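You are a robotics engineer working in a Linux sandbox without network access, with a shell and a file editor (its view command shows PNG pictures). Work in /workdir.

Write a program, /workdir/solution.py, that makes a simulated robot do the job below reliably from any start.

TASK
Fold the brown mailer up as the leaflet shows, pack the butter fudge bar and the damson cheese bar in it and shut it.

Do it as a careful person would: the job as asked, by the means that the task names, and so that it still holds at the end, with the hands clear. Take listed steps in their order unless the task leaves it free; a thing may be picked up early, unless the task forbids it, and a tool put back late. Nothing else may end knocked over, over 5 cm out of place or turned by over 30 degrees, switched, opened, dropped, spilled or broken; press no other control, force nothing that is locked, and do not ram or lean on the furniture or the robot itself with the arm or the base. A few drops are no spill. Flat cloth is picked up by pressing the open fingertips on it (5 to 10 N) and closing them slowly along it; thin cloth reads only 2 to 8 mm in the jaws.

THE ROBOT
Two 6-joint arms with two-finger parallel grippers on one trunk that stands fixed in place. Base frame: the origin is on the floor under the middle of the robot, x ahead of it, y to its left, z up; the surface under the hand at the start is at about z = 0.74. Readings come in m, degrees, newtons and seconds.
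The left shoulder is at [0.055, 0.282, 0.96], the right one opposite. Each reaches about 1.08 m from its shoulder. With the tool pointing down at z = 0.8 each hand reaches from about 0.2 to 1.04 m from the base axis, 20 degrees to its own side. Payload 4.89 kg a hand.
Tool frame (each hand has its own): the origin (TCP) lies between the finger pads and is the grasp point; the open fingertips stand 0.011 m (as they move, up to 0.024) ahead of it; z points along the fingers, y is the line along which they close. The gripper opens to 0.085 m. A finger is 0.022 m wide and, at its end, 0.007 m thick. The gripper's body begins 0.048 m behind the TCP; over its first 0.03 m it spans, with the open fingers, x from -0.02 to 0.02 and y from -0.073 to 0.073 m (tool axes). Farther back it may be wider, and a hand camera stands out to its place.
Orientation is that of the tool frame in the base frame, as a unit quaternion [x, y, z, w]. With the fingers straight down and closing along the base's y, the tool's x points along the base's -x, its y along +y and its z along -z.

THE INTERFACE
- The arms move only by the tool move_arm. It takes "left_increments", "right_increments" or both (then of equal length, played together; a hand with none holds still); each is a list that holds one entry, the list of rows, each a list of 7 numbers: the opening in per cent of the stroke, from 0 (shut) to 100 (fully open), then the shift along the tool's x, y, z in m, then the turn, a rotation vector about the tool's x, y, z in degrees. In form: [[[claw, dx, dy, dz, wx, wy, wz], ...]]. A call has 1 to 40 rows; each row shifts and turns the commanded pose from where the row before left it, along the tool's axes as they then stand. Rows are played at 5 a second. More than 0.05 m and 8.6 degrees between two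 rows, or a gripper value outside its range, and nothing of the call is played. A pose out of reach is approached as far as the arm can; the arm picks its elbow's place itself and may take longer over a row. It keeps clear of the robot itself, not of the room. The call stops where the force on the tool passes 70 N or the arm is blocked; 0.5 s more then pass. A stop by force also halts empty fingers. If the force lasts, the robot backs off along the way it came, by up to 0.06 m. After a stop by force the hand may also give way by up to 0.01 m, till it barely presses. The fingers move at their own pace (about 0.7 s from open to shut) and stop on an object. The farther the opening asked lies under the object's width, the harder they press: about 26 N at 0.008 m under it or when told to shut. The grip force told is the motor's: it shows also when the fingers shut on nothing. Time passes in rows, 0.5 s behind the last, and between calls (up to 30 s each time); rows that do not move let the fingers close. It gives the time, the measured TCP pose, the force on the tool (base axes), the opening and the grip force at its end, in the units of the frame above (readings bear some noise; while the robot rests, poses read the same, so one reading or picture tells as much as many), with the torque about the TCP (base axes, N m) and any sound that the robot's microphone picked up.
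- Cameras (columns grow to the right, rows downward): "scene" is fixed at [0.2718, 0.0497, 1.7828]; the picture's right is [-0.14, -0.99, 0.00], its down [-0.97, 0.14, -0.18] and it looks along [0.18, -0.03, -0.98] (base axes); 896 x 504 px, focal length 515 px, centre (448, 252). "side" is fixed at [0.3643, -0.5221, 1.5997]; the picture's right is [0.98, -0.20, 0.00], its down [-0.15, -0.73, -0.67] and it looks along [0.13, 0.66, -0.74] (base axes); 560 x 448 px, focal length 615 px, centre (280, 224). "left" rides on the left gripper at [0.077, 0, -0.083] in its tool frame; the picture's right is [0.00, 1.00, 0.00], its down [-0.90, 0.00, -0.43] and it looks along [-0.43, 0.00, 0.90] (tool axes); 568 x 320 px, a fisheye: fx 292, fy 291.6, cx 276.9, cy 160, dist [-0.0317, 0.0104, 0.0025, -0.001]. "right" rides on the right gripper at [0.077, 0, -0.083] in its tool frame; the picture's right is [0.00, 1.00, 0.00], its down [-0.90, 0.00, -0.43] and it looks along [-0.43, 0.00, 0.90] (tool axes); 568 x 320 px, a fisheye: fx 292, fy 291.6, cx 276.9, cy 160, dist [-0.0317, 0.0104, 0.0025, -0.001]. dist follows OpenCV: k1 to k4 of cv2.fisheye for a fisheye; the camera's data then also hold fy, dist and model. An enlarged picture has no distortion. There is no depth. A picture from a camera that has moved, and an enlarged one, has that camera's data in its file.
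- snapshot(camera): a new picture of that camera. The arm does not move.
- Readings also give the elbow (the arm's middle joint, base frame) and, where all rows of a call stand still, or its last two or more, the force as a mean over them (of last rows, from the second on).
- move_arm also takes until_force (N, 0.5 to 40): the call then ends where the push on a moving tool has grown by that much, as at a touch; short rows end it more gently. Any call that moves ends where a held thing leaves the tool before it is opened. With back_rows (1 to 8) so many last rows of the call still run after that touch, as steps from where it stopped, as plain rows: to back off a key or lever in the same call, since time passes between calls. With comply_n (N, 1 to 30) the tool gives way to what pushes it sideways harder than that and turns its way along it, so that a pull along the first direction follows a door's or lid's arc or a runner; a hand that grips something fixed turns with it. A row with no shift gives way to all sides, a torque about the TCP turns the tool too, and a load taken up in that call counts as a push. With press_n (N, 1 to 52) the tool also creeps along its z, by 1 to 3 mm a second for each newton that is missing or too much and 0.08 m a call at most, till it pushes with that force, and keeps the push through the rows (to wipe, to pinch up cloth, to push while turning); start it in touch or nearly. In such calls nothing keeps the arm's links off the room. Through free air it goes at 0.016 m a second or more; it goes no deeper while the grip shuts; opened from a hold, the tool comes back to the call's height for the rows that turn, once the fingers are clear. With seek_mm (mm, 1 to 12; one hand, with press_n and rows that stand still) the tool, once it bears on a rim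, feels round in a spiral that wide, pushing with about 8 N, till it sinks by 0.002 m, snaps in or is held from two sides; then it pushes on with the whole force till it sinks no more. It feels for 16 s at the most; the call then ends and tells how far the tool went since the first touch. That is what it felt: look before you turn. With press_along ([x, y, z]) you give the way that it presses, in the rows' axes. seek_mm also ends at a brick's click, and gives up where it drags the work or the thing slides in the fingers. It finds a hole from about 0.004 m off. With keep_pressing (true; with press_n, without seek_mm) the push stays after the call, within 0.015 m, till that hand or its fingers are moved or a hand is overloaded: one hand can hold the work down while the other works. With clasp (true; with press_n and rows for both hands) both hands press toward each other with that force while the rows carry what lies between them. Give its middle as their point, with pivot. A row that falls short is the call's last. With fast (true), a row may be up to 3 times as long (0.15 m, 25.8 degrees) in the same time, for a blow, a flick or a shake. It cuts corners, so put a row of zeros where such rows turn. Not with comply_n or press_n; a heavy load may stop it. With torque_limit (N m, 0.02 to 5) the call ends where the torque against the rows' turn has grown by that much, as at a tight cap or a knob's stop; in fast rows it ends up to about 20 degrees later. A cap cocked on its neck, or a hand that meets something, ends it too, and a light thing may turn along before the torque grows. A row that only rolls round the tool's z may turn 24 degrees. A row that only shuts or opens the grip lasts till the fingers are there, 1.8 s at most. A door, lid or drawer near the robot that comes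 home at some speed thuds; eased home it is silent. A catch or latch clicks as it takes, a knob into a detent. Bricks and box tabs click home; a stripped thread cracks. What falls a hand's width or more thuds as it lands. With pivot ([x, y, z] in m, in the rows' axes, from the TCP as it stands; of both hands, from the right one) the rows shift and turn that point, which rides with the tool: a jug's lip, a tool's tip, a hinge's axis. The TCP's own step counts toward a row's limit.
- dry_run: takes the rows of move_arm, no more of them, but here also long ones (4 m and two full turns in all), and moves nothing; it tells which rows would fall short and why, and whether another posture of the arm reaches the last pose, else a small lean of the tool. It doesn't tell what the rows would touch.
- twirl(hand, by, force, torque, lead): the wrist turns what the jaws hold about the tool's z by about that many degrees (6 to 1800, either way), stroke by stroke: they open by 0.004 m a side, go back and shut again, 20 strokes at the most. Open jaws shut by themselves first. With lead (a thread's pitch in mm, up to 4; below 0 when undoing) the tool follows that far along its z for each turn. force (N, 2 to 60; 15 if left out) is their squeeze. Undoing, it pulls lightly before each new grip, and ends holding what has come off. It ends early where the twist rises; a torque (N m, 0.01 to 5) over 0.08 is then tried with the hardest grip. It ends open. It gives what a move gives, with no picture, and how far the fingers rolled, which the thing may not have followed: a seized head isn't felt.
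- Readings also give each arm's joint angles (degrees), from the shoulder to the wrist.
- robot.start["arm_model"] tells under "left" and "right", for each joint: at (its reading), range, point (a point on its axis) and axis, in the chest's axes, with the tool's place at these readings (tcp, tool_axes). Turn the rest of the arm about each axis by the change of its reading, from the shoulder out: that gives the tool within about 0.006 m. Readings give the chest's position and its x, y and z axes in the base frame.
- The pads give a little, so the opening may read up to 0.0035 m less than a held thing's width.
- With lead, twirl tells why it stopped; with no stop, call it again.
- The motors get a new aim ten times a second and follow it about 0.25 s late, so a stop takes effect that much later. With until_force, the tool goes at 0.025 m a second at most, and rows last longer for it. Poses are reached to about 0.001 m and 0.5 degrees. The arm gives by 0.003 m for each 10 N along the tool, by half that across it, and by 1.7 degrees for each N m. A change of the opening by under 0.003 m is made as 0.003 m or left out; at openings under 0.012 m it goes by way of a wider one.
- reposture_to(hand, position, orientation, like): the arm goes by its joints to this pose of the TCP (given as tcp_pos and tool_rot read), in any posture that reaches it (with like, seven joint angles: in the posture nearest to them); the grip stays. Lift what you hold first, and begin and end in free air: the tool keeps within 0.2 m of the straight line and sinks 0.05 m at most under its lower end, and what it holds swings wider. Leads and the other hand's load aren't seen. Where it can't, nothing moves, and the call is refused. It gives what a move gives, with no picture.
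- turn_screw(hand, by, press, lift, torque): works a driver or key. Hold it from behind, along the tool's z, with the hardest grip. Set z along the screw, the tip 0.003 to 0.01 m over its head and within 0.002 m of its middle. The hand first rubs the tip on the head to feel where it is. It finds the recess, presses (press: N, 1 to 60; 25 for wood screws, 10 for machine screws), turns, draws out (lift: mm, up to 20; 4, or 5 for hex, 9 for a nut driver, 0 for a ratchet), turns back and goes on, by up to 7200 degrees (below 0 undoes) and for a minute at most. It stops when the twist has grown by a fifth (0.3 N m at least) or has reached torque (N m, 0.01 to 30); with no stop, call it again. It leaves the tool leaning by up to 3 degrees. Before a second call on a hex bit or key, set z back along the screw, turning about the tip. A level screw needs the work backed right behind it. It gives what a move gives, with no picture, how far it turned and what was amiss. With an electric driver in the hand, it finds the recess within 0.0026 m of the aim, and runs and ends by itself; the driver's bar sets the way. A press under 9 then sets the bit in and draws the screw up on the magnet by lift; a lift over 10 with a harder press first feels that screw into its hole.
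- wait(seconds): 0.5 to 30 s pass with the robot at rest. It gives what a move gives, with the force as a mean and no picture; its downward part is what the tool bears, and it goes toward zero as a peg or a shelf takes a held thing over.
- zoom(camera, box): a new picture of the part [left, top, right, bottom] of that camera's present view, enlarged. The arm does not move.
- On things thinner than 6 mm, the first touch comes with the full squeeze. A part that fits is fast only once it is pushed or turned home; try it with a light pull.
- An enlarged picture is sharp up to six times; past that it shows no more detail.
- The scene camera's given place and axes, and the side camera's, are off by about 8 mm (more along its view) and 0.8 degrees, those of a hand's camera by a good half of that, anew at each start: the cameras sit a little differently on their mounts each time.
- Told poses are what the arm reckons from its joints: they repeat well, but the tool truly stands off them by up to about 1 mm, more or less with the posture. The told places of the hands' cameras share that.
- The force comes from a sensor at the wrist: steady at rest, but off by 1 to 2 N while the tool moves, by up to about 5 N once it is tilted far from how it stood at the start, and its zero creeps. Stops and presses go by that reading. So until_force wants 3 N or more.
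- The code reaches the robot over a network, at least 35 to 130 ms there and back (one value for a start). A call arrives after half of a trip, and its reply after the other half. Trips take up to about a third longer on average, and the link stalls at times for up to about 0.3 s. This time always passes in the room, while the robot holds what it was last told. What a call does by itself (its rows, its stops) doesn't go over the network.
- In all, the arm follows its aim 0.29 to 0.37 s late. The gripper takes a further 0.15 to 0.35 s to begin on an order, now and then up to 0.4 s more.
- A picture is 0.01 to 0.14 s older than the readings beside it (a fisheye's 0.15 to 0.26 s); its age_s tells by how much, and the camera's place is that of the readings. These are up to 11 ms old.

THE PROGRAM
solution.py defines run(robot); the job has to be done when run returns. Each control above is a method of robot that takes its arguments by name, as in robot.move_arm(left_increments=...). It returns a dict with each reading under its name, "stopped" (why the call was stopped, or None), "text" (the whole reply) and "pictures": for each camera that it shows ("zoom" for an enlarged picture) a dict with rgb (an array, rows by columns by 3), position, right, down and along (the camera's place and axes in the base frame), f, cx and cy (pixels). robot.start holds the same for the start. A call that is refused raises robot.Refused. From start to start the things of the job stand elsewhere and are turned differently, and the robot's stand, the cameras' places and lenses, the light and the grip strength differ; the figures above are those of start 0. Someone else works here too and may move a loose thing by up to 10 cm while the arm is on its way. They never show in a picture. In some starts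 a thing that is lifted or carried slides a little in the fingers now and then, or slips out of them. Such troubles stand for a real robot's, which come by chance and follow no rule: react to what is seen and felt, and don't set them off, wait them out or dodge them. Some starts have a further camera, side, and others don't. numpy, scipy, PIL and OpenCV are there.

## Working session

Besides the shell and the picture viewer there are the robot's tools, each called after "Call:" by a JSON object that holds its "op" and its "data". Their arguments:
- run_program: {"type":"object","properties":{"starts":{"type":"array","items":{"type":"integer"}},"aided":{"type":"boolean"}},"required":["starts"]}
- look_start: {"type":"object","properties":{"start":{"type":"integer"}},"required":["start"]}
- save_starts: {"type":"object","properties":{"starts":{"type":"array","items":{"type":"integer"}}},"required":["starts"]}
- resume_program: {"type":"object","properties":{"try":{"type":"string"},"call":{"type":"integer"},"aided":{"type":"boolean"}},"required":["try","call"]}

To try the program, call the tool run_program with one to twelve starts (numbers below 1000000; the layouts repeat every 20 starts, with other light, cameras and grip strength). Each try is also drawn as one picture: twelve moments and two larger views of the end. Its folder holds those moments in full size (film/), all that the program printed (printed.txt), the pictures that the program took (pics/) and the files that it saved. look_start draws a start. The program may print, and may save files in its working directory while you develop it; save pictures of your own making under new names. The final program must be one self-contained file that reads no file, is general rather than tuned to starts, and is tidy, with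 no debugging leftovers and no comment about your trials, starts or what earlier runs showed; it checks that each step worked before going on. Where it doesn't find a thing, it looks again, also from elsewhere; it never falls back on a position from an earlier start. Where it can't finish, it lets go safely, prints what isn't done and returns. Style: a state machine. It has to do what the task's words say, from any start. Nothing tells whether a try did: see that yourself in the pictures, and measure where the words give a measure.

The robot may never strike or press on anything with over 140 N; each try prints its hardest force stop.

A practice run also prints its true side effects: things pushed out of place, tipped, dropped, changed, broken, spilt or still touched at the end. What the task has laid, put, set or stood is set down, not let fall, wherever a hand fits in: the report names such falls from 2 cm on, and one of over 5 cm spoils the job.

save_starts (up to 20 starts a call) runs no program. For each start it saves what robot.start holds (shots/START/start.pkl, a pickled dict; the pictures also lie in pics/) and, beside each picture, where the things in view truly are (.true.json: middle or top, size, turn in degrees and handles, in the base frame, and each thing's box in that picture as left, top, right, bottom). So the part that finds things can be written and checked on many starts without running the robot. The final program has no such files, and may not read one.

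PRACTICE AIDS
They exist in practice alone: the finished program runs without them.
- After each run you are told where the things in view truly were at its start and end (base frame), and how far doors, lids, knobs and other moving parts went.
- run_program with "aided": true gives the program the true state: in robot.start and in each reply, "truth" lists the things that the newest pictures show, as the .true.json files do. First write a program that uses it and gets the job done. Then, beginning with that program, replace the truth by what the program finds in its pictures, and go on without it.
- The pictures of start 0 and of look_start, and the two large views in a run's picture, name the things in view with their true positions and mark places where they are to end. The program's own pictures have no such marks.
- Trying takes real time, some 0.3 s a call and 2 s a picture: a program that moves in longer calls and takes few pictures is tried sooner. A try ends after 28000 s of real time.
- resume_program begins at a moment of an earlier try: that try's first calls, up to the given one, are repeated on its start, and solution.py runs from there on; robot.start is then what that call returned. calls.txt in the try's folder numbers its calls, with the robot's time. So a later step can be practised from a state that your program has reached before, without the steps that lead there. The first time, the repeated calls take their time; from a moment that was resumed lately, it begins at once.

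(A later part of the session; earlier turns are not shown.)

Call:
{"op": "run_program", "data": {"starts": [0,1,3,4,5,7,8,9,13,15,16,19], "aided": true}}

```text
start 0: the program ran to its end; ended at 443 s after 220 calls; force stops 1, the hardest at 70 N; side effects: none; picture: runs/034_start0/film.png
truly, at the start (base frame, m): brown mailer middle [0.357, -0.067, 0.741], turned -67.0 degrees; butter fudge bar middle [0.534, 0.316, 0.75], turned -70.0 degrees; brown mailer inside top [0.361, -0.065, 0.743], turned -67.0 degrees; damson cheese bar middle [0.535, -0.232, 0.75], turned -42.0 degrees; leaflet middle [0.848, -0.105, 0.873], turned -92.0 degrees; brown mailer left lid wing middle [0.486, 0.103, 0.741], turned to 0.0 degrees (shut 90.0, open 0.0); brown mailer right lid wing middle [0.568, -0.094, 0.741], turned to 0.0 degrees (shut 90.0, open 0.0); brown mailer tuck flap middle [0.607, 0.038, 0.741], turned to -0.0 degrees (shut 90.0, open 0.0); brown mailer right inner wall middle [0.435, -0.251, 0.741], turned to 0.0 degrees (shut 90.0, open 0.0); brown mailer right back ear middle [0.486, -0.139, 0.741], turned to 0.0 degrees (shut 90.0, open 0.0); brown mailer right wall top middle [0.421, -0.218, 0.741], turned to 0.0 degrees (shut 90.0, open 0.0); brown mailer left back ear middle [0.397, 0.076, 0.741], turned to 0.0 degrees (shut 90.0, open 0.0); brown mailer lid middle [0.527, 0.004, 0.741], turned to -0.0 degrees (shut 90.0, open 0.0); brown mailer right outer wall middle [0.407, -0.184, 0.741], turned to -0.0 degrees (shut 90.0, open 0.0); brown mailer back wall middle [0.443, -0.031, 0.741], turned to -0.0 degrees (shut 90.0, open 0.0)
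truly, at the end (base frame, m): brown mailer middle [0.407, -0.024, 0.741], turned -86.0 degrees; butter fudge bar middle [0.534, 0.316, 0.75], turned -70.0 degrees; brown mailer inside top [0.411, -0.024, 0.743], turned -86.0 degrees; damson cheese bar middle [0.584, -0.272, 0.75], turned -42.0 degrees; brown mailer left wall top middle [0.401, 0.066, 0.809], turned to 81.0 degrees (shut 90.0, open 0.0); brown mailer left lid wing middle [0.463, 0.087, 0.866], turned to 0.2 degrees (shut 90.0, open 0.0); brown mailer left inner wall middle [0.402, 0.062, 0.777], turned to 98.3 degrees (shut 90.0, open 0.0); brown mailer left outer wall middle [0.401, 0.069, 0.775], turned to 89.6 degrees (shut 90.0, open 0.0); brown mailer left front ear middle [0.367, 0.064, 0.775], turned to 89.5 degrees (shut 90.0, open 0.0); brown mailer left back ear middle [0.435, 0.068, 0.775], turned to 89.5 degrees (shut 90.0, open 0.0); brown mailer lid middle [0.47, -0.02, 0.866], turned to -0.0 degrees (shut 90.0, open 0.0); brown mailer front wall middle [0.347, -0.028, 0.775], turned to 87.6 degrees (shut 90.0, open 0.0); brown mailer tuck flap middle [0.472, -0.02, 0.953], turned to 2.3 degrees (shut 90.0, open 0.0); brown mailer back wall middle [0.467, -0.02, 0.775], turned to 88.1 degrees (shut 90.0, open 0.0); brown mailer right lid wing middle [0.477, -0.126, 0.866], turned to 0.1 degrees (shut 90.0, open 0.0); brown mailer right back ear middle [0.45, -0.122, 0.774], turned to 65.6 degrees (shut 90.0, open 0.0)
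truly, parts that move: brown mailer left lid wing turns from 90 (shut) to 0 (open) degrees: 0 at the start, 0 to 0.2 on the way, 0.2 at the end; brown mailer right lid wing turns from 90 (shut) to 0 (open) degrees: 0 at the start, 0 to 0.1 on the way, 0.1 at the end; brown mailer tuck flap turns from 90 (shut) to 0 (open) degrees: -0 at the start, -41.5 to 70.1 on the way, 2.3 at the end; brown mailer right inner wall turns from 90 (shut) to 0 (open) degrees: 0 at the start, 0 to 43.6 on the way, 16.9 at the end; brown mailer right back ear turns from 90 (shut) to 0 (open) degrees: 0 at the start, -62.6 to 158.4 on the way, 65.6 at the end; brown mailer right wall top turns from 90 (shut) to 0 (open) degrees: 0 at the start, -1.6 to 11.6 on the way, -1.5 at the end; brown mailer left back ear turns from 90 (shut) to 0 (open) degrees: 0 at the start, -62.6 to 157.1 on the way, 89.5 at the end; brown mailer lid turns from 90 (shut) to 0 (open) degrees: -0 at the start, -0 to 3.9 on the way, -0 at the end

start 1: the program ran to its end; ended at 37 s after 20 calls; force stops 0; side effects: none; picture: runs/034_start1/film.png
truly, at the start (base frame, m): brown mailer middle [0.595, 0.089, 0.741], turned -145.0 degrees; butter fudge bar middle [0.603, 0.396, 0.75], turned -153.0 degrees; brown mailer inside top [0.597, 0.085, 0.743], turned -145.0 degrees; damson cheese bar middle [0.647, -0.319, 0.75], turned -32.0 degrees; brown mailer right lid wing middle [0.614, -0.123, 0.741], turned to 0.0 degrees (shut 90.0, open 0.0); brown mailer tuck flap middle [0.752, -0.132, 0.741], turned to -0.0 degrees (shut 90.0, open 0.0); brown mailer lid middle [0.701, -0.061, 0.741], turned to -0.0 degrees (shut 90.0, open 0.0); brown mailer right back ear middle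 [0.553, -0.053, 0.741], turned to 0.0 degrees (shut 90.0, open 0.0); brown mailer back wall middle [0.649, 0.013, 0.741], turned to -0.0 degrees (shut 90.0, open 0.0); brown mailer left lid wing middle [0.789, 0.001, 0.741], turned to 0.0 degrees (shut 90.0, open 0.0); brown mailer right outer wall middle [0.491, 0.015, 0.741], turned to -0.0 degrees (shut 90.0, open 0.0); brown mailer right wall top middle [0.461, -0.006, 0.741], turned to 0.0 degrees (shut 90.0, open 0.0); brown mailer right inner wall middle [0.432, -0.027, 0.741], turned to 0.0 degrees (shut 90.0, open 0.0); brown mailer left front ear middle [0.637, 0.23, 0.741], turned to -0.0 degrees (shut 90.0, open 0.0); brown mailer front wall middle [0.542, 0.164, 0.741], turned to 0.0 degrees (shut 90.0, open 0.0); brown mailer left back ear middle [0.743, 0.082, 0.741], turned to 0.0 degrees (shut 90.0, open 0.0)
truly, at the end (base frame, m): brown mailer middle [0.595, 0.089, 0.741], turned -145.0 degrees; butter fudge bar middle [0.603, 0.396, 0.75], turned -153.0 degrees; brown mailer inside top [0.597, 0.085, 0.743], turned -145.0 degrees; damson cheese bar middle [0.647, -0.319, 0.75], turned -32.0 degrees; brown mailer left front ear middle [0.637, 0.23, 0.741], turned to -0.0 degrees (shut 90.0, open 0.0); brown mailer right lid wing middle [0.614, -0.123, 0.741], turned to 0.0 degrees (shut 90.0, open 0.0); brown mailer left wall top middle [0.729, 0.183, 0.741], turned to 0.0 degrees (shut 90.0, open 0.0); brown mailer left outer wall middle [0.699, 0.162, 0.741], turned to -0.0 degrees (shut 90.0, open 0.0); brown mailer left inner wall middle [0.758, 0.204, 0.741], turned to 0.0 degrees (shut 90.0, open 0.0); brown mailer right back ear middle [0.553, -0.053, 0.741], turned to 0.0 degrees (shut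 90.0, open 0.0); brown mailer front wall middle [0.542, 0.164, 0.741], turned to 0.0 degrees (shut 90.0, open 0.0); brown mailer lid middle [0.701, -0.061, 0.741], turned to -0.0 degrees (shut 90.0, open 0.0); brown mailer right wall top middle [0.461, -0.006, 0.741], turned to 0.0 degrees (shut 90.0, open 0.0); brown mailer back wall middle [0.649, 0.013, 0.741], turned to -0.0 degrees (shut 90.0, open 0.0); brown mailer right outer wall middle [0.491, 0.015, 0.741], turned to -0.0 degrees (shut 90.0, open 0.0); brown mailer right inner wall middle [0.432, -0.027, 0.741], turned to 0.0 degrees (shut 90.0, open 0.0)
truly, parts that move: brown mailer right lid wing turns from 90 (shut) to 0 (open) degrees: 0 at the start, 0 to 0 on the way, 0 at the end; brown mailer tuck flap turns from 90 (shut) to 0 (open) degrees: -0 at the start, -0 to -0 on the way, -0 at the end; brown mailer lid turns from 90 (shut) to 0 (open) degrees: -0 at the start, -0 to -0 on the way, -0 at the end; brown mailer right back ear turns from 90 (shut) to 0 (open) degrees: 0 at the start, 0 to 0 on the way, 0 at the end; brown mailer back wall turns from 90 (shut) to 0 (open) degrees: -0 at the start, -0 to -0 on the way, -0 at the end; brown mailer left lid wing turns from 90 (shut) to 0 (open) degrees: 0 at the start, 0 to 0 on the way, 0 at the end; brown mailer right outer wall turns from 90 (shut) to 0 (open) degrees: -0 at the start, -0 to -0 on the way, -0 at the end; brown mailer right wall top turns from 90 (shut) to 0 (open) degrees: 0 at the start, 0 to 0 on the way, 0 at the end

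start 3: the program ran to its end; ended at 320 s after 176 calls; force stops 0; side effects: none; picture: runs/034_start3/film.png
truly, at the start (base frame, m): brown mailer middle [0.488, 0.071, 0.741], turned -86.0 degrees; butter fudge bar middle [0.469, 0.395, 0.75], turned 154.0 degrees; brown mailer inside top [0.492, 0.071, 0.743], turned -86.0 degrees; damson cheese bar middle [0.508, -0.238, 0.75], turned 163.0 degrees; brown mailer right wall top middle [0.498, -0.093, 0.741], turned to 0.0 degrees (shut 90.0, open 0.0); brown mailer right back ear middle [0.586, -0.04, 0.741], turned to 0.0 degrees (shut 90.0, open 0.0); brown mailer left lid wing middle [0.665, 0.189, 0.741], turned to 0.0 degrees (shut 90.0, open 0.0); brown mailer right outer wall middle [0.495, -0.056, 0.741], turned to -0.0 degrees (shut 90.0, open 0.0); brown mailer right inner wall middle [0.5, -0.129, 0.741], turned to 0.0 degrees (shut 90.0, open 0.0); brown mailer left back ear middle [0.571, 0.192, 0.741], turned to 0.0 degrees (shut 90.0, open 0.0); brown mailer left inner wall middle [0.475, 0.271, 0.741], turned to 0.0 degrees (shut 90.0, open 0.0); brown mailer left wall top middle [0.477, 0.234, 0.741], turned to 0.0 degrees (shut 90.0, open 0.0); brown mailer right lid wing middle [0.678, -0.025, 0.741], turned to 0.0 degrees (shut 90.0, open 0.0); brown mailer left outer wall middle [0.48, 0.198, 0.741], turned to -0.0 degrees (shut 90.0, open 0.0); brown mailer right front ear middle [0.404, -0.051, 0.741], turned to -0.0 degrees (shut 90.0, open 0.0); brown mailer back wall middle [0.58, 0.077, 0.741], turned to -0.0 degrees (shut 90.0, open 0.0)
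truly, at the end (base frame, m): brown mailer middle [0.477, -0.031, 0.742], turned -88.0 degrees; butter fudge bar middle [0.469, 0.395, 0.75], turned 154.0 degrees; brown mailer inside top [0.481, -0.031, 0.743], turned -88.0 degrees; damson cheese bar middle [0.609, -0.28, 0.75], turned 163.0 degrees; brown mailer right inner wall middle [0.483, -0.231, 0.742], turned to 0.0 degrees (shut 90.0, open 0.0); brown mailer left inner wall middle [0.471, 0.169, 0.742], turned to 0.0 degrees (shut 90.0, open 0.0); brown mailer right wall top middle [0.482, -0.195, 0.742], turned to 0.0 degrees (shut 90.0, open 0.0); brown mailer left wall top middle [0.472, 0.133, 0.742], turned to 0.0 degrees (shut 90.0, open 0.0); brown mailer right outer wall middle [0.481, -0.158, 0.742], turned to -0.0 degrees (shut 90.0, open 0.0); brown mailer left outer wall middle [0.473, 0.096, 0.742], turned to 0.0 degrees (shut 90.0, open 0.0); brown mailer left back ear middle [0.565, 0.088, 0.742], turned to 0.0 degrees (shut 90.0, open 0.0); brown mailer right back ear middle [0.572, -0.144, 0.742], turned to 0.0 degrees (shut 90.0, open 0.0); brown mailer right front ear middle [0.39, -0.15, 0.742], turned to 0.0 degrees (shut 90.0, open 0.0); brown mailer left lid wing middle [0.658, 0.082, 0.742], turned to 0.0 degrees (shut 90.0, open 0.0); brown mailer left front ear middle [0.382, 0.083, 0.742], turned to 0.0 degrees (shut 90.0, open 0.0); brown mailer right lid wing middle [0.664, -0.132, 0.742], turned to 0.0 degrees (shut 90.0, open 0.0)
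truly, parts that move: brown mailer right wall top turns from 90 (shut) to 0 (open) degrees: 0 at the start, 0 to 0 on the way, 0 at the end; brown mailer right back ear turns from 90 (shut) to 0 (open) degrees: 0 at the start, 0 to 0 on the way, 0 at the end; brown mailer left lid wing turns from 90 (shut) to 0 (open) degrees: 0 at the start, 0 to 0 on the way, 0 at the end; brown mailer right outer wall turns from 90 (shut) to 0 (open) degrees: -0 at the start, -0 to -0 on the way, -0 at the end; brown mailer right inner wall turns from 90 (shut) to 0 (open) degrees: 0 at the start, 0 to 0 on the way, 0 at the end; brown mailer left back ear turns from 90 (shut) to 0 (open) degrees: 0 at the start, 0 to 0 on the way, 0 at the end; brown mailer left inner wall turns from 90 (shut) to 0 (open) degrees: 0 at the start, 0 to 0 on the way, 0 at the end; brown mailer left wall top turns from 90 (shut) to 0 (open) degrees: 0 at the start, 0 to 0 on the way, 0 at the end

start 4: the program ran to its end; ended at 37 s after 20 calls; force stops 0; side effects: none; picture: runs/034_start4/film.png
truly, at the start (base frame, m): brown mailer middle [0.612, 0.04, 0.741], turned -141.0 degrees; butter fudge bar middle [0.597, 0.352, 0.75], turned 96.0 degrees; brown mailer inside top [0.615, 0.037, 0.743], turned -141.0 degrees; damson cheese bar middle [0.657, -0.334, 0.75], turned -142.0 degrees; brown mailer right lid wing middle [0.646, -0.17, 0.741], turned to 0.0 degrees (shut 90.0, open 0.0); brown mailer tuck flap middle [0.784, -0.169, 0.741], turned to -0.0 degrees (shut 90.0, open 0.0); brown mailer left front ear middle [0.644, 0.185, 0.741], turned to -0.0 degrees (shut 90.0, open 0.0); brown mailer lid middle [0.728, -0.102, 0.741], turned to -0.0 degrees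 (shut 90.0, open 0.0); brown mailer right back ear middle [0.58, -0.104, 0.741], turned to 0.0 degrees (shut 90.0, open 0.0); brown mailer left inner wall middle [0.767, 0.167, 0.741], turned to 0.0 degrees (shut 90.0, open 0.0); brown mailer back wall middle [0.671, -0.031, 0.741], turned to -0.0 degrees (shut 90.0, open 0.0); brown mailer left wall top middle [0.739, 0.144, 0.741], turned to 0.0 degrees (shut 90.0, open 0.0); brown mailer left outer wall middle [0.71, 0.121, 0.741], turned to -0.0 degrees (shut 90.0, open 0.0); brown mailer left lid wing middle [0.811, -0.034, 0.741], turned to 0.0 degrees (shut 90.0, open 0.0); brown mailer front wall middle [0.554, 0.112, 0.741], turned to 0.0 degrees (shut 90.0, open 0.0); brown mailer right outer wall middle [0.514, -0.04, 0.741], turned to -0.0 degrees (shut 90.0, open 0.0)
truly, at the end (base frame, m): brown mailer middle [0.612, 0.04, 0.741], turned -141.0 degrees; butter fudge bar middle [0.597, 0.352, 0.75], turned 96.0 degrees; brown mailer inside top [0.615, 0.037, 0.743], turned -141.0 degrees; damson cheese bar middle [0.657, -0.334, 0.75], turned -142.0 degrees; brown mailer left front ear middle [0.644, 0.185, 0.741], turned to -0.0 degrees (shut 90.0, open 0.0); brown mailer right lid wing middle [0.646, -0.17, 0.741], turned to 0.0 degrees (shut 90.0, open 0.0); brown mailer left wall top middle [0.739, 0.144, 0.741], turned to 0.0 degrees (shut 90.0, open 0.0); brown mailer right back ear middle [0.58, -0.104, 0.741], turned to 0.0 degrees (shut 90.0, open 0.0); brown mailer left inner wall middle [0.767, 0.167, 0.741], turned to 0.0 degrees (shut 90.0, open 0.0); brown mailer left outer wall middle [0.71, 0.121, 0.741], turned to -0.0 degrees (shut 90.0, open 0.0); brown mailer front wall middle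 [0.554, 0.112, 0.741], turned to 0.0 degrees (shut 90.0, open 0.0); leaflet middle [0.949, 0.158, 0.873], turned -86.0 degrees; brown mailer lid middle [0.728, -0.102, 0.741], turned to -0.0 degrees (shut 90.0, open 0.0); brown mailer right wall top middle [0.485, -0.064, 0.741], turned to 0.0 degrees (shut 90.0, open 0.0); brown mailer right inner wall middle [0.457, -0.087, 0.741], turned to 0.0 degrees (shut 90.0, open 0.0); brown mailer right outer wall middle [0.514, -0.04, 0.741], turned to -0.0 degrees (shut 90.0, open 0.0)
truly, parts that move: brown mailer right lid wing turns from 90 (shut) to 0 (open) degrees: 0 at the start, 0 to 0 on the way, 0 at the end; brown mailer tuck flap turns from 90 (shut) to 0 (open) degrees: -0 at the start, -0 to -0 on the way, -0 at the end; brown mailer left front ear turns from 90 (shut) to 0 (open) degrees: -0 at the start, -0 to -0 on the way, -0 at the end; brown mailer lid turns from 90 (shut) to 0 (open) degrees: -0 at the start, -0 to -0 on the way, -0 at the end; brown mailer right back ear turns from 90 (shut) to 0 (open) degrees: 0 at the start, 0 to 0 on the way, 0 at the end; brown mailer left inner wall turns from 90 (shut) to 0 (open) degrees: 0 at the start, 0 to 0 on the way, 0 at the end; brown mailer back wall turns from 90 (shut) to 0 (open) degrees: -0 at the start, -0 to -0 on the way, -0 at the end; brown mailer left wall top turns from 90 (shut) to 0 (open) degrees: 0 at the start, 0 to 0 on the way, 0 at the end

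start 5: the program ran to its end; ended at 807 s after 400 calls; force stops 1, the hardest at 70 N; side effects: none; picture: runs/034_start5/film.png
truly, at the start (base frame, m): brown mailer middle [0.59, 0.139, 0.741], turned -103.0 degrees; butter fudge bar middle [0.734, 0.37, 0.75], turned 165.0 degrees; brown mailer inside top [0.594, 0.138, 0.743], turned -103.0 degrees; damson cheese bar middle [0.732, -0.195, 0.75], turned 179.0 degrees; brown mailer left inner wall middle [0.634, 0.334, 0.741], turned to 0.0 degrees (shut 90.0, open 0.0); brown mailer right inner wall middle [0.547, -0.056, 0.741], turned to 0.0 degrees (shut 90.0, open 0.0); brown mailer left wall top middle [0.626, 0.299, 0.741], turned to 0.0 degrees (shut 90.0, open 0.0); brown mailer right wall top middle [0.555, -0.021, 0.741], turned to 0.0 degrees (shut 90.0, open 0.0); brown mailer left outer wall middle [0.618, 0.263, 0.741], turned to -0.0 degrees (shut 90.0, open 0.0); brown mailer right outer wall middle [0.563, 0.015, 0.741], turned to -0.0 degrees (shut 90.0, open 0.0); brown mailer left back ear middle [0.705, 0.232, 0.741], turned to 0.0 degrees (shut 90.0, open 0.0); brown mailer right back ear middle [0.654, 0.006, 0.741], turned to 0.0 degrees (shut 90.0, open 0.0); brown mailer left front ear middle [0.527, 0.272, 0.741], turned to -0.0 degrees (shut 90.0, open 0.0); brown mailer right front ear middle [0.476, 0.045, 0.741], turned to -0.0 degrees (shut 90.0, open 0.0); brown mailer left lid wing middle [0.793, 0.203, 0.741], turned to 0.0 degrees (shut 90.0, open 0.0); brown mailer right lid wing middle [0.747, -0.006, 0.741], turned to 0.0 degrees (shut 90.0, open 0.0)
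truly, at the end (base frame, m): brown mailer middle [0.491, -0.034, 0.741], turned -89.0 degrees; butter fudge bar middle [0.495, 0.014, 0.753], turned -178.0 degrees; brown mailer inside top [0.495, -0.034, 0.743], turned -89.0 degrees; damson cheese bar middle [0.493, -0.051, 0.753], turned -179.0 degrees; brown mailer left wall top middle [0.49, 0.056, 0.809], turned to 85.8 degrees (shut 90.0, open 0.0); brown mailer right wall top middle [0.492, -0.124, 0.809], turned to 87.2 degrees (shut 90.0, open 0.0); brown mailer left outer wall middle [0.489, 0.06, 0.775], turned to 89.6 degrees (shut 90.0, open 0.0); brown mailer right outer wall middle [0.492, -0.127, 0.775], turned to 89.6 degrees (shut 90.0, open 0.0); brown mailer left front ear middle [0.456, 0.056, 0.774], turned to 89.5 degrees (shut 90.0, open 0.0); brown mailer left lid wing middle [0.49, 0.047, 0.781], turned to 92.1 degrees (shut 90.0, open 0.0); brown mailer left inner wall middle [0.49, 0.052, 0.776], turned to 93.6 degrees (shut 90.0, open 0.0); brown mailer right lid wing middle [0.493, -0.115, 0.781], turned to 91.9 degrees (shut 90.0, open 0.0); brown mailer right front ear middle [0.459, -0.125, 0.774], turned to 89.5 degrees (shut 90.0, open 0.0); brown mailer right inner wall middle [0.492, -0.12, 0.776], turned to 92.1 degrees (shut 90.0, open 0.0); brown mailer left back ear middle [0.522, 0.057, 0.773], turned to 89.5 degrees (shut 90.0, open 0.0); brown mailer right back ear middle [0.524, -0.124, 0.773], turned to 89.5 degrees (shut 90.0, open 0.0)
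truly, parts that move: brown mailer left inner wall turns from 90 (shut) to 0 (open) degrees: 0 at the start, 0 to 126.7 on the way, 93.6 at the end; brown mailer right inner wall turns from 90 (shut) to 0 (open) degrees: 0 at the start, 0 to 130.7 on the way, 92.1 at the end; brown mailer left wall top turns from 90 (shut) to 0 (open) degrees: 0 at the start, -0.6 to 86.8 on the way, 85.8 at the end; brown mailer right wall top turns from 90 (shut) to 0 (open) degrees: 0 at the start, -1 to 88 on the way, 87.2 at the end; brown mailer left outer wall turns from 90 (shut) to 0 (open) degrees: -0 at the start, -1.9 to 90.5 on the way, 89.6 at the end; brown mailer right outer wall turns from 90 (shut) to 0 (open) degrees: -0 at the start, -0 to 90.5 on the way, 89.6 at the end; brown mailer left back ear turns from 90 (shut) to 0 (open) degrees: 0 at the start, -67.1 to 158 on the way, 89.5 at the end; brown mailer right back ear turns from 90 (shut) to 0 (open) degrees: 0 at the start, -67.1 to 157.6 on the way, 89.5 at the end

start 7: the program ran to its end; ended at 642 s after 315 calls; force stops 0; side effects: none; picture: runs/034_start7/film.png
truly, at the start (base frame, m): brown mailer middle [0.508, 0.041, 0.741], turned -87.0 degrees; butter fudge bar middle [0.593, 0.296, 0.75], turned -8.0 degrees; brown mailer inside top [0.512, 0.042, 0.743], turned -87.0 degrees; damson cheese bar middle [0.649, -0.237, 0.75], turned -26.0 degrees; brown mailer right back ear middle [0.606, -0.07, 0.741], turned to 0.0 degrees (shut 90.0, open 0.0); brown mailer right inner wall middle [0.519, -0.158, 0.741], turned to 0.0 degrees (shut 90.0, open 0.0); brown mailer right lid wing middle [0.698, -0.055, 0.741], turned to 0.0 degrees (shut 90.0, open 0.0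); brown mailer right wall top middle [0.517, -0.122, 0.741], turned to 0.0 degrees (shut 90.0, open 0.0); brown mailer right outer wall middle [0.515, -0.085, 0.741], turned to -0.0 degrees (shut 90.0, open 0.0); brown mailer left inner wall middle [0.497, 0.241, 0.741], turned to 0.0 degrees (shut 90.0, open 0.0); brown mailer back wall middle [0.601, 0.047, 0.741], turned to -0.0 degrees (shut 90.0, open 0.0); brown mailer lid middle [0.691, 0.052, 0.741], turned to -0.0 degrees (shut 90.0, open 0.0); brown mailer right front ear middle [0.424, -0.08, 0.741], turned to -0.0 degrees (shut 90.0, open 0.0); brown mailer left wall top middle [0.499, 0.205, 0.741], turned to 0.0 degrees (shut 90.0, open 0.0); leaflet middle [0.954, -0.063, 0.873], turned -91.0 degrees; brown mailer left back ear middle [0.593, 0.163, 0.741], turned to 0.0 degrees (shut 90.0, open 0.0)
truly, at the end (base frame, m): brown mailer middle [0.499, -0.03, 0.741], turned -87.0 degrees; butter fudge bar middle [0.501, 0.018, 0.753], turned 4.0 degrees; brown mailer inside top [0.503, -0.03, 0.743], turned -87.0 degrees; damson cheese bar middle [0.504, -0.047, 0.753], turned 3.0 degrees; brown mailer left wall top middle [0.494, 0.06, 0.809], turned to 86.5 degrees (shut 90.0, open 0.0); brown mailer right wall top middle [0.503, -0.12, 0.809], turned to 86.1 degrees (shut 90.0, open 0.0); brown mailer left outer wall middle [0.494, 0.064, 0.775], turned to 89.6 degrees (shut 90.0, open 0.0); brown mailer right outer wall middle [0.504, -0.123, 0.775], turned to 89.6 degrees (shut 90.0, open 0.0); brown mailer left lid wing middle [0.495, 0.052, 0.781], turned to 91.3 degrees (shut 90.0, open 0.0); brown mailer left front ear middle [0.461, 0.058, 0.774], turned to 89.5 degrees (shut 90.0, open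 0.0); brown mailer left inner wall middle [0.494, 0.056, 0.776], turned to 92.9 degrees (shut 90.0, open 0.0); brown mailer right lid wing middle [0.504, -0.111, 0.781], turned to 91.4 degrees (shut 90.0, open 0.0); brown mailer right front ear middle [0.471, -0.122, 0.774], turned to 89.5 degrees (shut 90.0, open 0.0); brown mailer right inner wall middle [0.503, -0.116, 0.776], turned to 93.3 degrees (shut 90.0, open 0.0); brown mailer left back ear middle [0.526, 0.062, 0.773], turned to 89.5 degrees (shut 90.0, open 0.0); brown mailer right back ear middle [0.536, -0.118, 0.773], turned to 89.5 degrees (shut 90.0, open 0.0)
truly, parts that move: brown mailer right back ear turns from 90 (shut) to 0 (open) degrees: 0 at the start, -61.7 to 158.2 on the way, 89.5 at the end; brown mailer right inner wall turns from 90 (shut) to 0 (open) degrees: 0 at the start, 0 to 130.6 on the way, 93.3 at the end; brown mailer right lid wing turns from 90 (shut) to 0 (open) degrees: 0 at the start, 0 to 167 on the way, 91.4 at the end; brown mailer right wall top turns from 90 (shut) to 0 (open) degrees: 0 at the start, -0.8 to 86.9 on the way, 86.1 at the end; brown mailer right outer wall turns from 90 (shut) to 0 (open) degrees: -0 at the start, -0.1 to 90.5 on the way, 89.6 at the end; brown mailer left inner wall turns from 90 (shut) to 0 (open) degrees: 0 at the start, 0 to 125.9 on the way, 92.9 at the end; brown mailer back wall turns from 90 (shut) to 0 (open) degrees: -0 at the start, -0 to 159 on the way, 91 at the end; brown mailer lid turns from 90 (shut) to 0 (open) degrees: -0 at the start, -2.3 to 91.4 on the way, 91.3 at the end

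start 8: the program ran to its end; ended at 78 s after 49 calls; force stops 0; side effects: none; picture: runs/034_start8/film.png
truly, at the start (base frame, m): brown mailer middle [0.662, -0.16, 0.741], turned 0.0 degrees; butter fudge bar middle [0.773, 0.239, 0.75], turned 101.0 degrees; brown mailer inside top [0.662, -0.156, 0.743], turned 0.0 degrees; damson cheese bar middle [0.721, -0.452, 0.75], turned -132.0 degrees; brown mailer tuck flap middle [0.66, 0.111, 0.741], turned to -0.0 degrees (shut 90.0, open 0.0); brown mailer lid middle [0.661, 0.024, 0.741], turned to -0.0 degrees (shut 90.0, open 0.0); brown mailer left lid wing middle [0.554, 0.024, 0.741], turned to 0.0 degrees (shut 90.0, open 0.0); brown mailer right lid wing middle [0.767, 0.025, 0.741], turned to 0.0 degrees (shut 90.0, open 0.0); brown mailer back wall middle [0.661, -0.067, 0.741], turned to -0.0 degrees (shut 90.0, open 0.0); brown mailer left back ear middle [0.545, -0.069, 0.741], turned to 0.0 degrees (shut 90.0, open 0.0); brown mailer right back ear middle [0.777, -0.068, 0.741], turned to 0.0 degrees (shut 90.0, open 0.0); brown mailer left front ear middle [0.546, -0.252, 0.741], turned to -0.0 degrees (shut 90.0, open 0.0); brown mailer front wall middle [0.662, -0.252, 0.741], turned to 0.0 degrees (shut 90.0, open 0.0); brown mailer left outer wall middle [0.535, -0.16, 0.741], turned to -0.0 degrees (shut 90.0, open 0.0); brown mailer right outer wall middle [0.789, -0.159, 0.741], turned to -0.0 degrees (shut 90.0, open 0.0); brown mailer left wall top middle [0.498, -0.161, 0.741], turned to 0.0 degrees (shut 90.0, open 0.0)
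truly, at the end (base frame, m): brown mailer middle [0.482, -0.03, 0.742], turned -88.0 degrees; butter fudge bar middle [0.773, 0.239, 0.75], turned 101.0 degrees; brown mailer inside top [0.486, -0.03, 0.743], turned -88.0 degrees; damson cheese bar middle [0.721, -0.452, 0.75], turned -132.0 degrees; brown mailer left back ear middle [0.57, 0.089, 0.742], turned to 0.0 degrees (shut 90.0, open 0.0); brown mailer back wall middle [0.575, -0.027, 0.742], turned to -0.0 degrees (shut 90.0, open 0.0); brown mailer left outer wall middle [0.478, 0.097, 0.742], turned to 0.0 degrees (shut 90.0, open 0.0); brown mailer left wall top middle [0.477, 0.134, 0.742], turned to 0.0 degrees (shut 90.0, open 0.0); brown mailer left lid wing middle [0.663, 0.083, 0.742], turned to 0.0 degrees (shut 90.0, open 0.0); brown mailer lid middle [0.666, -0.024, 0.742], turned to 0.0 degrees (shut 90.0, open 0.0); brown mailer left inner wall middle [0.476, 0.17, 0.742], turned to 0.0 degrees (shut 90.0, open 0.0); brown mailer left front ear middle [0.388, 0.084, 0.742], turned to 0.0 degrees (shut 90.0, open 0.0); brown mailer front wall middle [0.39, -0.032, 0.741], turned to -0.0 degrees (shut 90.0, open 0.0); brown mailer right back ear middle [0.577, -0.143, 0.742], turned to 0.0 degrees (shut 90.0, open 0.0); brown mailer right outer wall middle [0.486, -0.157, 0.742], turned to 0.0 degrees (shut 90.0, open 0.0); brown mailer right lid wing middle [0.669, -0.131, 0.742], turned to 0.0 degrees (shut 90.0, open 0.0)
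truly, parts that move: brown mailer tuck flap turns from 90 (shut) to 0 (open) degrees: -0 at the start, -0 to -0 on the way, 0 at the end; brown mailer lid turns from 90 (shut) to 0 (open) degrees: -0 at the start, -0 to -0 on the way, 0 at the end; brown mailer left lid wing turns from 90 (shut) to 0 (open) degrees: 0 at the start, 0 to 0 on the way, 0 at the end; brown mailer right lid wing turns from 90 (shut) to 0 (open) degrees: 0 at the start, 0 to 0 on the way, 0 at the end; brown mailer back wall turns from 90 (shut) to 0 (open) degrees: -0 at the start, -0 to -0 on the way, -0 at the end; brown mailer left back ear turns from 90 (shut) to 0 (open) degrees: 0 at the start, 0 to 0.1 on the way, 0 at the end; brown mailer right back ear turns from 90 (shut) to 0 (open) degrees: 0 at the start, 0 to 0 on the way, 0 at the end; brown mailer left front ear turns from 90 (shut) to 0 (open) degrees: -0 at the start, -0 to -0 on the way, 0 at the end

start 9: the program ran to its end; ended at 655 s after 328 calls; force stops 3, the hardest at 70 N; side effects: none; picture: runs/034_start9/film.png
truly, at the start (base frame, m): brown mailer middle [0.417, 0.019, 0.741], turned -119.0 degrees; butter fudge bar middle [0.572, 0.336, 0.75], turned -73.0 degrees; brown mailer inside top [0.42, 0.017, 0.743], turned -119.0 degrees; damson cheese bar middle [0.422, -0.356, 0.75], turned 172.0 degrees; brown mailer right lid wing middle [0.525, -0.165, 0.741], turned to 0.0 degrees (shut 90.0, open 0.0); brown mailer tuck flap middle [0.653, -0.114, 0.741], turned to -0.0 degrees (shut 90.0, open 0.0); brown mailer lid middle [0.577, -0.071, 0.741], turned to -0.0 degrees (shut 90.0, open 0.0); brown mailer right back ear middle [0.439, -0.128, 0.741], turned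 to 0.0 degrees (shut 90.0, open 0.0); brown mailer left inner wall middle [0.515, 0.193, 0.741], turned to 0.0 degrees (shut 90.0, open 0.0); brown mailer back wall middle [0.498, -0.027, 0.741], turned to -0.0 degrees (shut 90.0, open 0.0); brown mailer left wall top middle [0.497, 0.161, 0.741], turned to 0.0 degrees (shut 90.0, open 0.0); brown mailer left lid wing middle [0.629, 0.022, 0.741], turned to 0.0 degrees (shut 90.0, open 0.0); brown mailer left outer wall middle [0.479, 0.129, 0.741], turned to -0.0 degrees (shut 90.0, open 0.0); brown mailer left back ear middle [0.553, 0.075, 0.741], turned to 0.0 degrees (shut 90.0, open 0.0); brown mailer right outer wall middle [0.355, -0.092, 0.741], turned to -0.0 degrees (shut 90.0, open 0.0); brown mailer left front ear middle [0.394, 0.165, 0.741], turned to -0.0 degrees (shut 90.0, open 0.0)
truly, at the end (base frame, m): brown mailer middle [0.453, -0.041, 0.741], turned -93.0 degrees; butter fudge bar middle [0.459, 0.008, 0.753], turned -2.0 degrees; brown mailer inside top [0.457, -0.041, 0.743], turned -93.0 degrees; damson cheese bar middle [0.455, -0.057, 0.753], turned 177.0 degrees; brown mailer right wall top middle [0.448, -0.131, 0.809], turned to 86.1 degrees (shut 90.0, open 0.0); brown mailer left wall top middle [0.457, 0.049, 0.809], turned to 86.5 degrees (shut 90.0, open 0.0); brown mailer right outer wall middle [0.448, -0.134, 0.775], turned to 89.6 degrees (shut 90.0, open 0.0); brown mailer left outer wall middle [0.457, 0.053, 0.775], turned to 89.6 degrees (shut 90.0, open 0.0); brown mailer right lid wing middle [0.45, -0.122, 0.781], turned to 90.5 degrees (shut 90.0, open 0.0); brown mailer right inner wall middle [0.449, -0.127, 0.776], turned to 93.3 degrees (shut 90.0, open 0.0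); brown mailer right front ear middle [0.415, -0.129, 0.774], turned to 89.5 degrees (shut 90.0, open 0.0); brown mailer left lid wing middle [0.457, 0.041, 0.781], turned to 91.2 degrees (shut 90.0, open 0.0); brown mailer left front ear middle [0.424, 0.051, 0.774], turned to 89.5 degrees (shut 90.0, open 0.0); brown mailer left inner wall middle [0.457, 0.046, 0.776], turned to 92.9 degrees (shut 90.0, open 0.0); brown mailer right back ear middle [0.48, -0.132, 0.773], turned to 89.5 degrees (shut 90.0, open 0.0); brown mailer left back ear middle [0.489, 0.048, 0.773], turned to 89.5 degrees (shut 90.0, open 0.0)
truly, parts that move: brown mailer right lid wing turns from 90 (shut) to 0 (open) degrees: 0 at the start, 0 to 166.8 on the way, 90.5 at the end; brown mailer tuck flap turns from 90 (shut) to 0 (open) degrees: -0 at the start, -41.8 to 110.1 on the way, 88.4 at the end; brown mailer lid turns from 90 (shut) to 0 (open) degrees: -0 at the start, -1.5 to 91.2 on the way, 91.2 at the end; brown mailer right back ear turns from 90 (shut) to 0 (open) degrees: 0 at the start, -64.2 to 157.3 on the way, 89.5 at the end; brown mailer left inner wall turns from 90 (shut) to 0 (open) degrees: 0 at the start, 0 to 125.8 on the way, 92.9 at the end; brown mailer back wall turns from 90 (shut) to 0 (open) degrees: -0 at the start, -0 to 160 on the way, 91.1 at the end; brown mailer left wall top turns from 90 (shut) to 0 (open) degrees: 0 at the start, -0.5 to 87.6 on the way, 86.5 at the end; brown mailer left lid wing turns from 90 (shut) to 0 (open) degrees: 0 at the start, 0 to 165.7 on the way, 91.2 at the end

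start 13: the program ran to its end; ended at 434 s after 224 calls; force stops 1, the hardest at 70 N; side effects: none; picture: runs/034_start13/film.png
truly, at the start (base frame, m): brown mailer middle [0.381, -0.046, 0.741], turned -59.0 degrees; butter fudge bar middle [0.53, 0.222, 0.75], turned 154.0 degrees; brown mailer inside top [0.385, -0.044, 0.743], turned -59.0 degrees; damson cheese bar middle [0.513, -0.349, 0.75], turned -139.0 degrees; brown mailer right inner wall middle [0.486, -0.217, 0.741], turned to 0.0 degrees (shut 90.0, open 0.0); brown mailer left lid wing middle [0.483, 0.141, 0.741], turned to 0.0 degrees (shut 90.0, open 0.0); brown mailer tuck flap middle [0.612, 0.095, 0.741], turned to -0.0 degrees (shut 90.0, open 0.0); brown mailer lid middle [0.538, 0.05, 0.741], turned to -0.0 degrees (shut 90.0, open 0.0); brown mailer right wall top middle [0.467, -0.186, 0.741], turned to 0.0 degrees (shut 90.0, open 0.0); brown mailer left back ear middle [0.399, 0.101, 0.741], turned to 0.0 degrees (shut 90.0, open 0.0); brown mailer right outer wall middle [0.448, -0.154, 0.741], turned to -0.0 degrees (shut 90.0, open 0.0); brown mailer back wall middle [0.461, 0.002, 0.741], turned to -0.0 degrees (shut 90.0, open 0.0); leaflet middle [0.802, 0.044, 0.873], turned -76.0 degrees; brown mailer right back ear middle [0.52, -0.098, 0.741], turned to 0.0 degrees (shut 90.0, open 0.0); brown mailer right lid wing middle [0.594, -0.041, 0.741], turned to 0.0 degrees (shut 90.0, open 0.0); brown mailer right front ear middle [0.364, -0.193, 0.741], turned to -0.0 degrees (shut 90.0, open 0.0)
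truly, at the end (base frame, m): brown mailer middle [0.389, -0.024, 0.741], turned -87.0 degrees; butter fudge bar middle [0.544, 0.256, 0.75], turned 154.0 degrees; brown mailer inside top [0.393, -0.023, 0.743], turned -87.0 degrees; damson cheese bar middle [0.513, -0.349, 0.75], turned -139.0 degrees; brown mailer left wall top middle [0.385, 0.066, 0.809], turned to 80.0 degrees (shut 90.0, open 0.0); brown mailer left lid wing middle [0.446, 0.087, 0.866], turned to 0.3 degrees (shut 90.0, open 0.0); brown mailer left inner wall middle [0.385, 0.063, 0.777], turned to 99.2 degrees (shut 90.0, open 0.0); brown mailer left outer wall middle [0.384, 0.07, 0.775], turned to 89.7 degrees (shut 90.0, open 0.0); brown mailer left front ear middle [0.351, 0.065, 0.775], turned to 89.5 degrees (shut 90.0, open 0.0); brown mailer left back ear middle [0.418, 0.068, 0.774], turned to 89.5 degrees (shut 90.0, open 0.0); brown mailer lid middle [0.452, -0.02, 0.866], turned to 0.1 degrees (shut 90.0, open 0.0); brown mailer front wall middle [0.329, -0.027, 0.775], turned to 87.6 degrees (shut 90.0, open 0.0); brown mailer tuck flap middle [0.454, -0.02, 0.953], turned to 1.3 degrees (shut 90.0, open 0.0); brown mailer back wall middle [0.449, -0.02, 0.775], turned to 88.2 degrees (shut 90.0, open 0.0); brown mailer right lid wing middle [0.458, -0.127, 0.866], turned to 0.1 degrees (shut 90.0, open 0.0); brown mailer right back ear middle [0.431, -0.122, 0.774], turned to 65.4 degrees (shut 90.0, open 0.0)
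truly, parts that move: brown mailer right inner wall turns from 90 (shut) to 0 (open) degrees: 0 at the start, 0 to 42.2 on the way, 15.8 at the end; brown mailer left lid wing turns from 90 (shut) to 0 (open) degrees: 0 at the start, 0 to 0.3 on the way, 0.3 at the end; brown mailer tuck flap turns from 90 (shut) to 0 (open) degrees: -0 at the start, -43.8 to 70.6 on the way, 1.3 at the end; brown mailer lid turns from 90 (shut) to 0 (open) degrees: -0 at the start, -0 to 5.6 on the way, 0.1 at the end; brown mailer right wall top turns from 90 (shut) to 0 (open) degrees: 0 at the start, -1.7 to 11.7 on the way, -1.6 at the end; brown mailer left back ear turns from 90 (shut) to 0 (open) degrees: 0 at the start, -55.1 to 157.3 on the way, 89.5 at the end; brown mailer right outer wall turns from 90 (shut) to 0 (open) degrees: -0 at the start, -0.1 to 1.8 on the way, 0.1 at the end; brown mailer back wall turns from 90 (shut) to 0 (open) degrees: -0 at the start, -0 to 157.1 on the way, 88.2 at the end

start 15: the program ran to its end; ended at 511 s after 254 calls; force stops 0; side effects: none; picture: runs/034_start15/film.png
truly, at the start (base frame, m): brown mailer middle [0.436, 0.053, 0.741], turned -105.0 degrees; butter fudge bar middle [0.586, 0.371, 0.75], turned -61.0 degrees; brown mailer inside top [0.44, 0.052, 0.743], turned -105.0 degrees; damson cheese bar middle [0.48, -0.307, 0.75], turned -14.0 degrees; brown mailer right lid wing middle [0.587, -0.096, 0.741], turned to 0.0 degrees (shut 90.0, open 0.0); brown mailer tuck flap middle [0.698, -0.015, 0.741], turned to -0.0 degrees (shut 90.0, open 0.0); brown mailer lid middle [0.614, 0.007, 0.741], turned to -0.0 degrees (shut 90.0, open 0.0); brown mailer right back ear middle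 [0.495, -0.082, 0.741], turned to 0.0 degrees (shut 90.0, open 0.0); brown mailer back wall middle [0.526, 0.03, 0.741], turned to -0.0 degrees (shut 90.0, open 0.0); brown mailer left lid wing middle [0.641, 0.111, 0.741], turned to 0.0 degrees (shut 90.0, open 0.0); leaflet middle [0.861, 0.133, 0.873], turned -88.0 degrees; brown mailer right wall top middle [0.395, -0.105, 0.741], turned to 0.0 degrees (shut 90.0, open 0.0); brown mailer right inner wall middle [0.386, -0.14, 0.741], turned to 0.0 degrees (shut 90.0, open 0.0); brown mailer right outer wall middle [0.405, -0.069, 0.741], turned to -0.0 degrees (shut 90.0, open 0.0); brown mailer left inner wall middle [0.487, 0.247, 0.741], turned to 0.0 degrees (shut 90.0, open 0.0); brown mailer left wall top middle [0.478, 0.212, 0.741], turned to 0.0 degrees (shut 90.0, open 0.0)
truly, at the end (base frame, m): brown mailer middle [0.447, -0.011, 0.741], turned -89.0 degrees; butter fudge bar middle [0.586, 0.371, 0.75], turned -61.0 degrees; brown mailer inside top [0.451, -0.011, 0.743], turned -89.0 degrees; damson cheese bar middle [0.502, -0.352, 0.75], turned -14.0 degrees; brown mailer left wall top middle [0.445, 0.079, 0.809], turned to 87.9 degrees (shut 90.0, open 0.0); brown mailer left lid wing middle [0.508, 0.097, 0.866], turned to 0.2 degrees (shut 90.0, open 0.0); brown mailer left inner wall middle [0.445, 0.075, 0.776], turned to 91.5 degrees (shut 90.0, open 0.0); brown mailer left outer wall middle [0.445, 0.082, 0.775], turned to 89.6 degrees (shut 90.0, open 0.0); brown mailer left front ear middle [0.411, 0.078, 0.775], turned to 89.5 degrees (shut 90.0, open 0.0); brown mailer left back ear middle [0.479, 0.079, 0.775], turned to 89.5 degrees (shut 90.0, open 0.0); brown mailer lid middle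 [0.51, -0.01, 0.866], turned to -0.1 degrees (shut 90.0, open 0.0); brown mailer front wall middle [0.387, -0.013, 0.775], turned to 87.6 degrees (shut 90.0, open 0.0); brown mailer tuck flap middle [0.513, -0.01, 0.953], turned to 1.4 degrees (shut 90.0, open 0.0); brown mailer back wall middle [0.507, -0.01, 0.775], turned to 88.1 degrees (shut 90.0, open 0.0); brown mailer right lid wing middle [0.512, -0.117, 0.866], turned to 0.1 degrees (shut 90.0, open 0.0); brown mailer right back ear middle [0.485, -0.112, 0.774], turned to 64.6 degrees (shut 90.0, open 0.0)
truly, parts that move: brown mailer right lid wing turns from 90 (shut) to 0 (open) degrees: 0 at the start, 0 to 0.1 on the way, 0.1 at the end; brown mailer tuck flap turns from 90 (shut) to 0 (open) degrees: -0 at the start, -41.9 to 70.2 on the way, 1.4 at the end; brown mailer lid turns from 90 (shut) to 0 (open) degrees: -0 at the start, -0.1 to 3.9 on the way, -0.1 at the end; brown mailer right back ear turns from 90 (shut) to 0 (open) degrees: 0 at the start, -61.5 to 156.5 on the way, 64.6 at the end; brown mailer back wall turns from 90 (shut) to 0 (open) degrees: -0 at the start, -0 to 159 on the way, 88.1 at the end; brown mailer left lid wing turns from 90 (shut) to 0 (open) degrees: 0 at the start, 0 to 0.2 on the way, 0.2 at the end; brown mailer right wall top turns from 90 (shut) to 0 (open) degrees: 0 at the start, -0.4 to 12.3 on the way, -0.2 at the end; brown mailer right inner wall turns from 90 (shut) to 0 (open) degrees: 0 at the start, 0 to 39 on the way, 14.3 at the end

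start 16: the program ran to its end; ended at 614 s after 312 calls; force stops 2, the hardest at 70 N; side effects: none; picture: runs/034_start16/film.png
truly, at the start (base frame, m): brown mailer middle [0.458, -0.141, 0.741], turned -79.0 degrees; butter fudge bar middle [0.648, 0.313, 0.75], turned -72.0 degrees; brown mailer inside top [0.462, -0.141, 0.743], turned -79.0 degrees; damson cheese bar middle [0.612, -0.279, 0.75], turned -120.0 degrees; brown mailer right wall top middle [0.489, -0.302, 0.741], turned to 0.0 degrees (shut 90.0, open 0.0); brown mailer right inner wall middle [0.496, -0.338, 0.741], turned to 0.0 degrees (shut 90.0, open 0.0); brown mailer right outer wall middle [0.482, -0.266, 0.741], turned to -0.0 degrees (shut 90.0, open 0.0); brown mailer right back ear middle [0.57, -0.238, 0.741], turned to 0.0 degrees (shut 90.0, open 0.0); brown mailer left lid wing middle [0.617, -0.001, 0.741], turned to 0.0 degrees (shut 90.0, open 0.0); brown mailer left back ear middle [0.525, -0.01, 0.741], turned to 0.0 degrees (shut 90.0, open 0.0); brown mailer right front ear middle [0.391, -0.273, 0.741], turned to -0.0 degrees (shut 90.0, open 0.0); brown mailer right lid wing middle [0.659, -0.211, 0.741], turned to 0.0 degrees (shut 90.0, open 0.0); brown mailer left inner wall middle [0.419, 0.055, 0.741], turned to 0.0 degrees (shut 90.0, open 0.0); brown mailer back wall middle [0.549, -0.124, 0.741], turned to -0.0 degrees (shut 90.0, open 0.0); brown mailer left wall top middle [0.426, 0.019, 0.741], turned to 0.0 degrees (shut 90.0, open 0.0); brown mailer left outer wall middle [0.433, -0.017, 0.741], turned to -0.0 degrees (shut 90.0, open 0.0)
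truly, at the end (base frame, m): brown mailer middle [0.452, -0.039, 0.741], turned -90.0 degrees; butter fudge bar middle [0.455, 0.009, 0.753], turned 1.0 degrees; brown mailer inside top [0.456, -0.039, 0.743], turned -90.0 degrees; damson cheese bar middle [0.455, -0.056, 0.753], turned -180.0 degrees; brown mailer right wall top middle [0.452, -0.13, 0.809], turned to 86.3 degrees (shut 90.0, open 0.0); brown mailer left wall top middle [0.452, 0.051, 0.809], turned to 87.1 degrees (shut 90.0, open 0.0); brown mailer right outer wall middle [0.452, -0.133, 0.775], turned to 89.6 degrees (shut 90.0, open 0.0); brown mailer left outer wall middle [0.452, 0.054, 0.775], turned to 89.6 degrees (shut 90.0, open 0.0); brown mailer left lid wing middle [0.452, 0.042, 0.782], turned to 92.1 degrees (shut 90.0, open 0.0); brown mailer right lid wing middle [0.453, -0.12, 0.782], turned to 93.7 degrees (shut 90.0, open 0.0); brown mailer left front ear middle [0.419, 0.051, 0.774], turned to 89.5 degrees (shut 90.0, open 0.0); brown mailer right inner wall middle [0.452, -0.126, 0.776], turned to 93.0 degrees (shut 90.0, open 0.0); brown mailer right front ear middle [0.419, -0.13, 0.774], turned to 89.5 degrees (shut 90.0, open 0.0); brown mailer left inner wall middle [0.452, 0.047, 0.776], turned to 92.3 degrees (shut 90.0, open 0.0); brown mailer right back ear middle [0.484, -0.129, 0.773], turned to 89.5 degrees (shut 90.0, open 0.0); brown mailer left back ear middle [0.484, 0.051, 0.773], turned to 89.5 degrees (shut 90.0, open 0.0)
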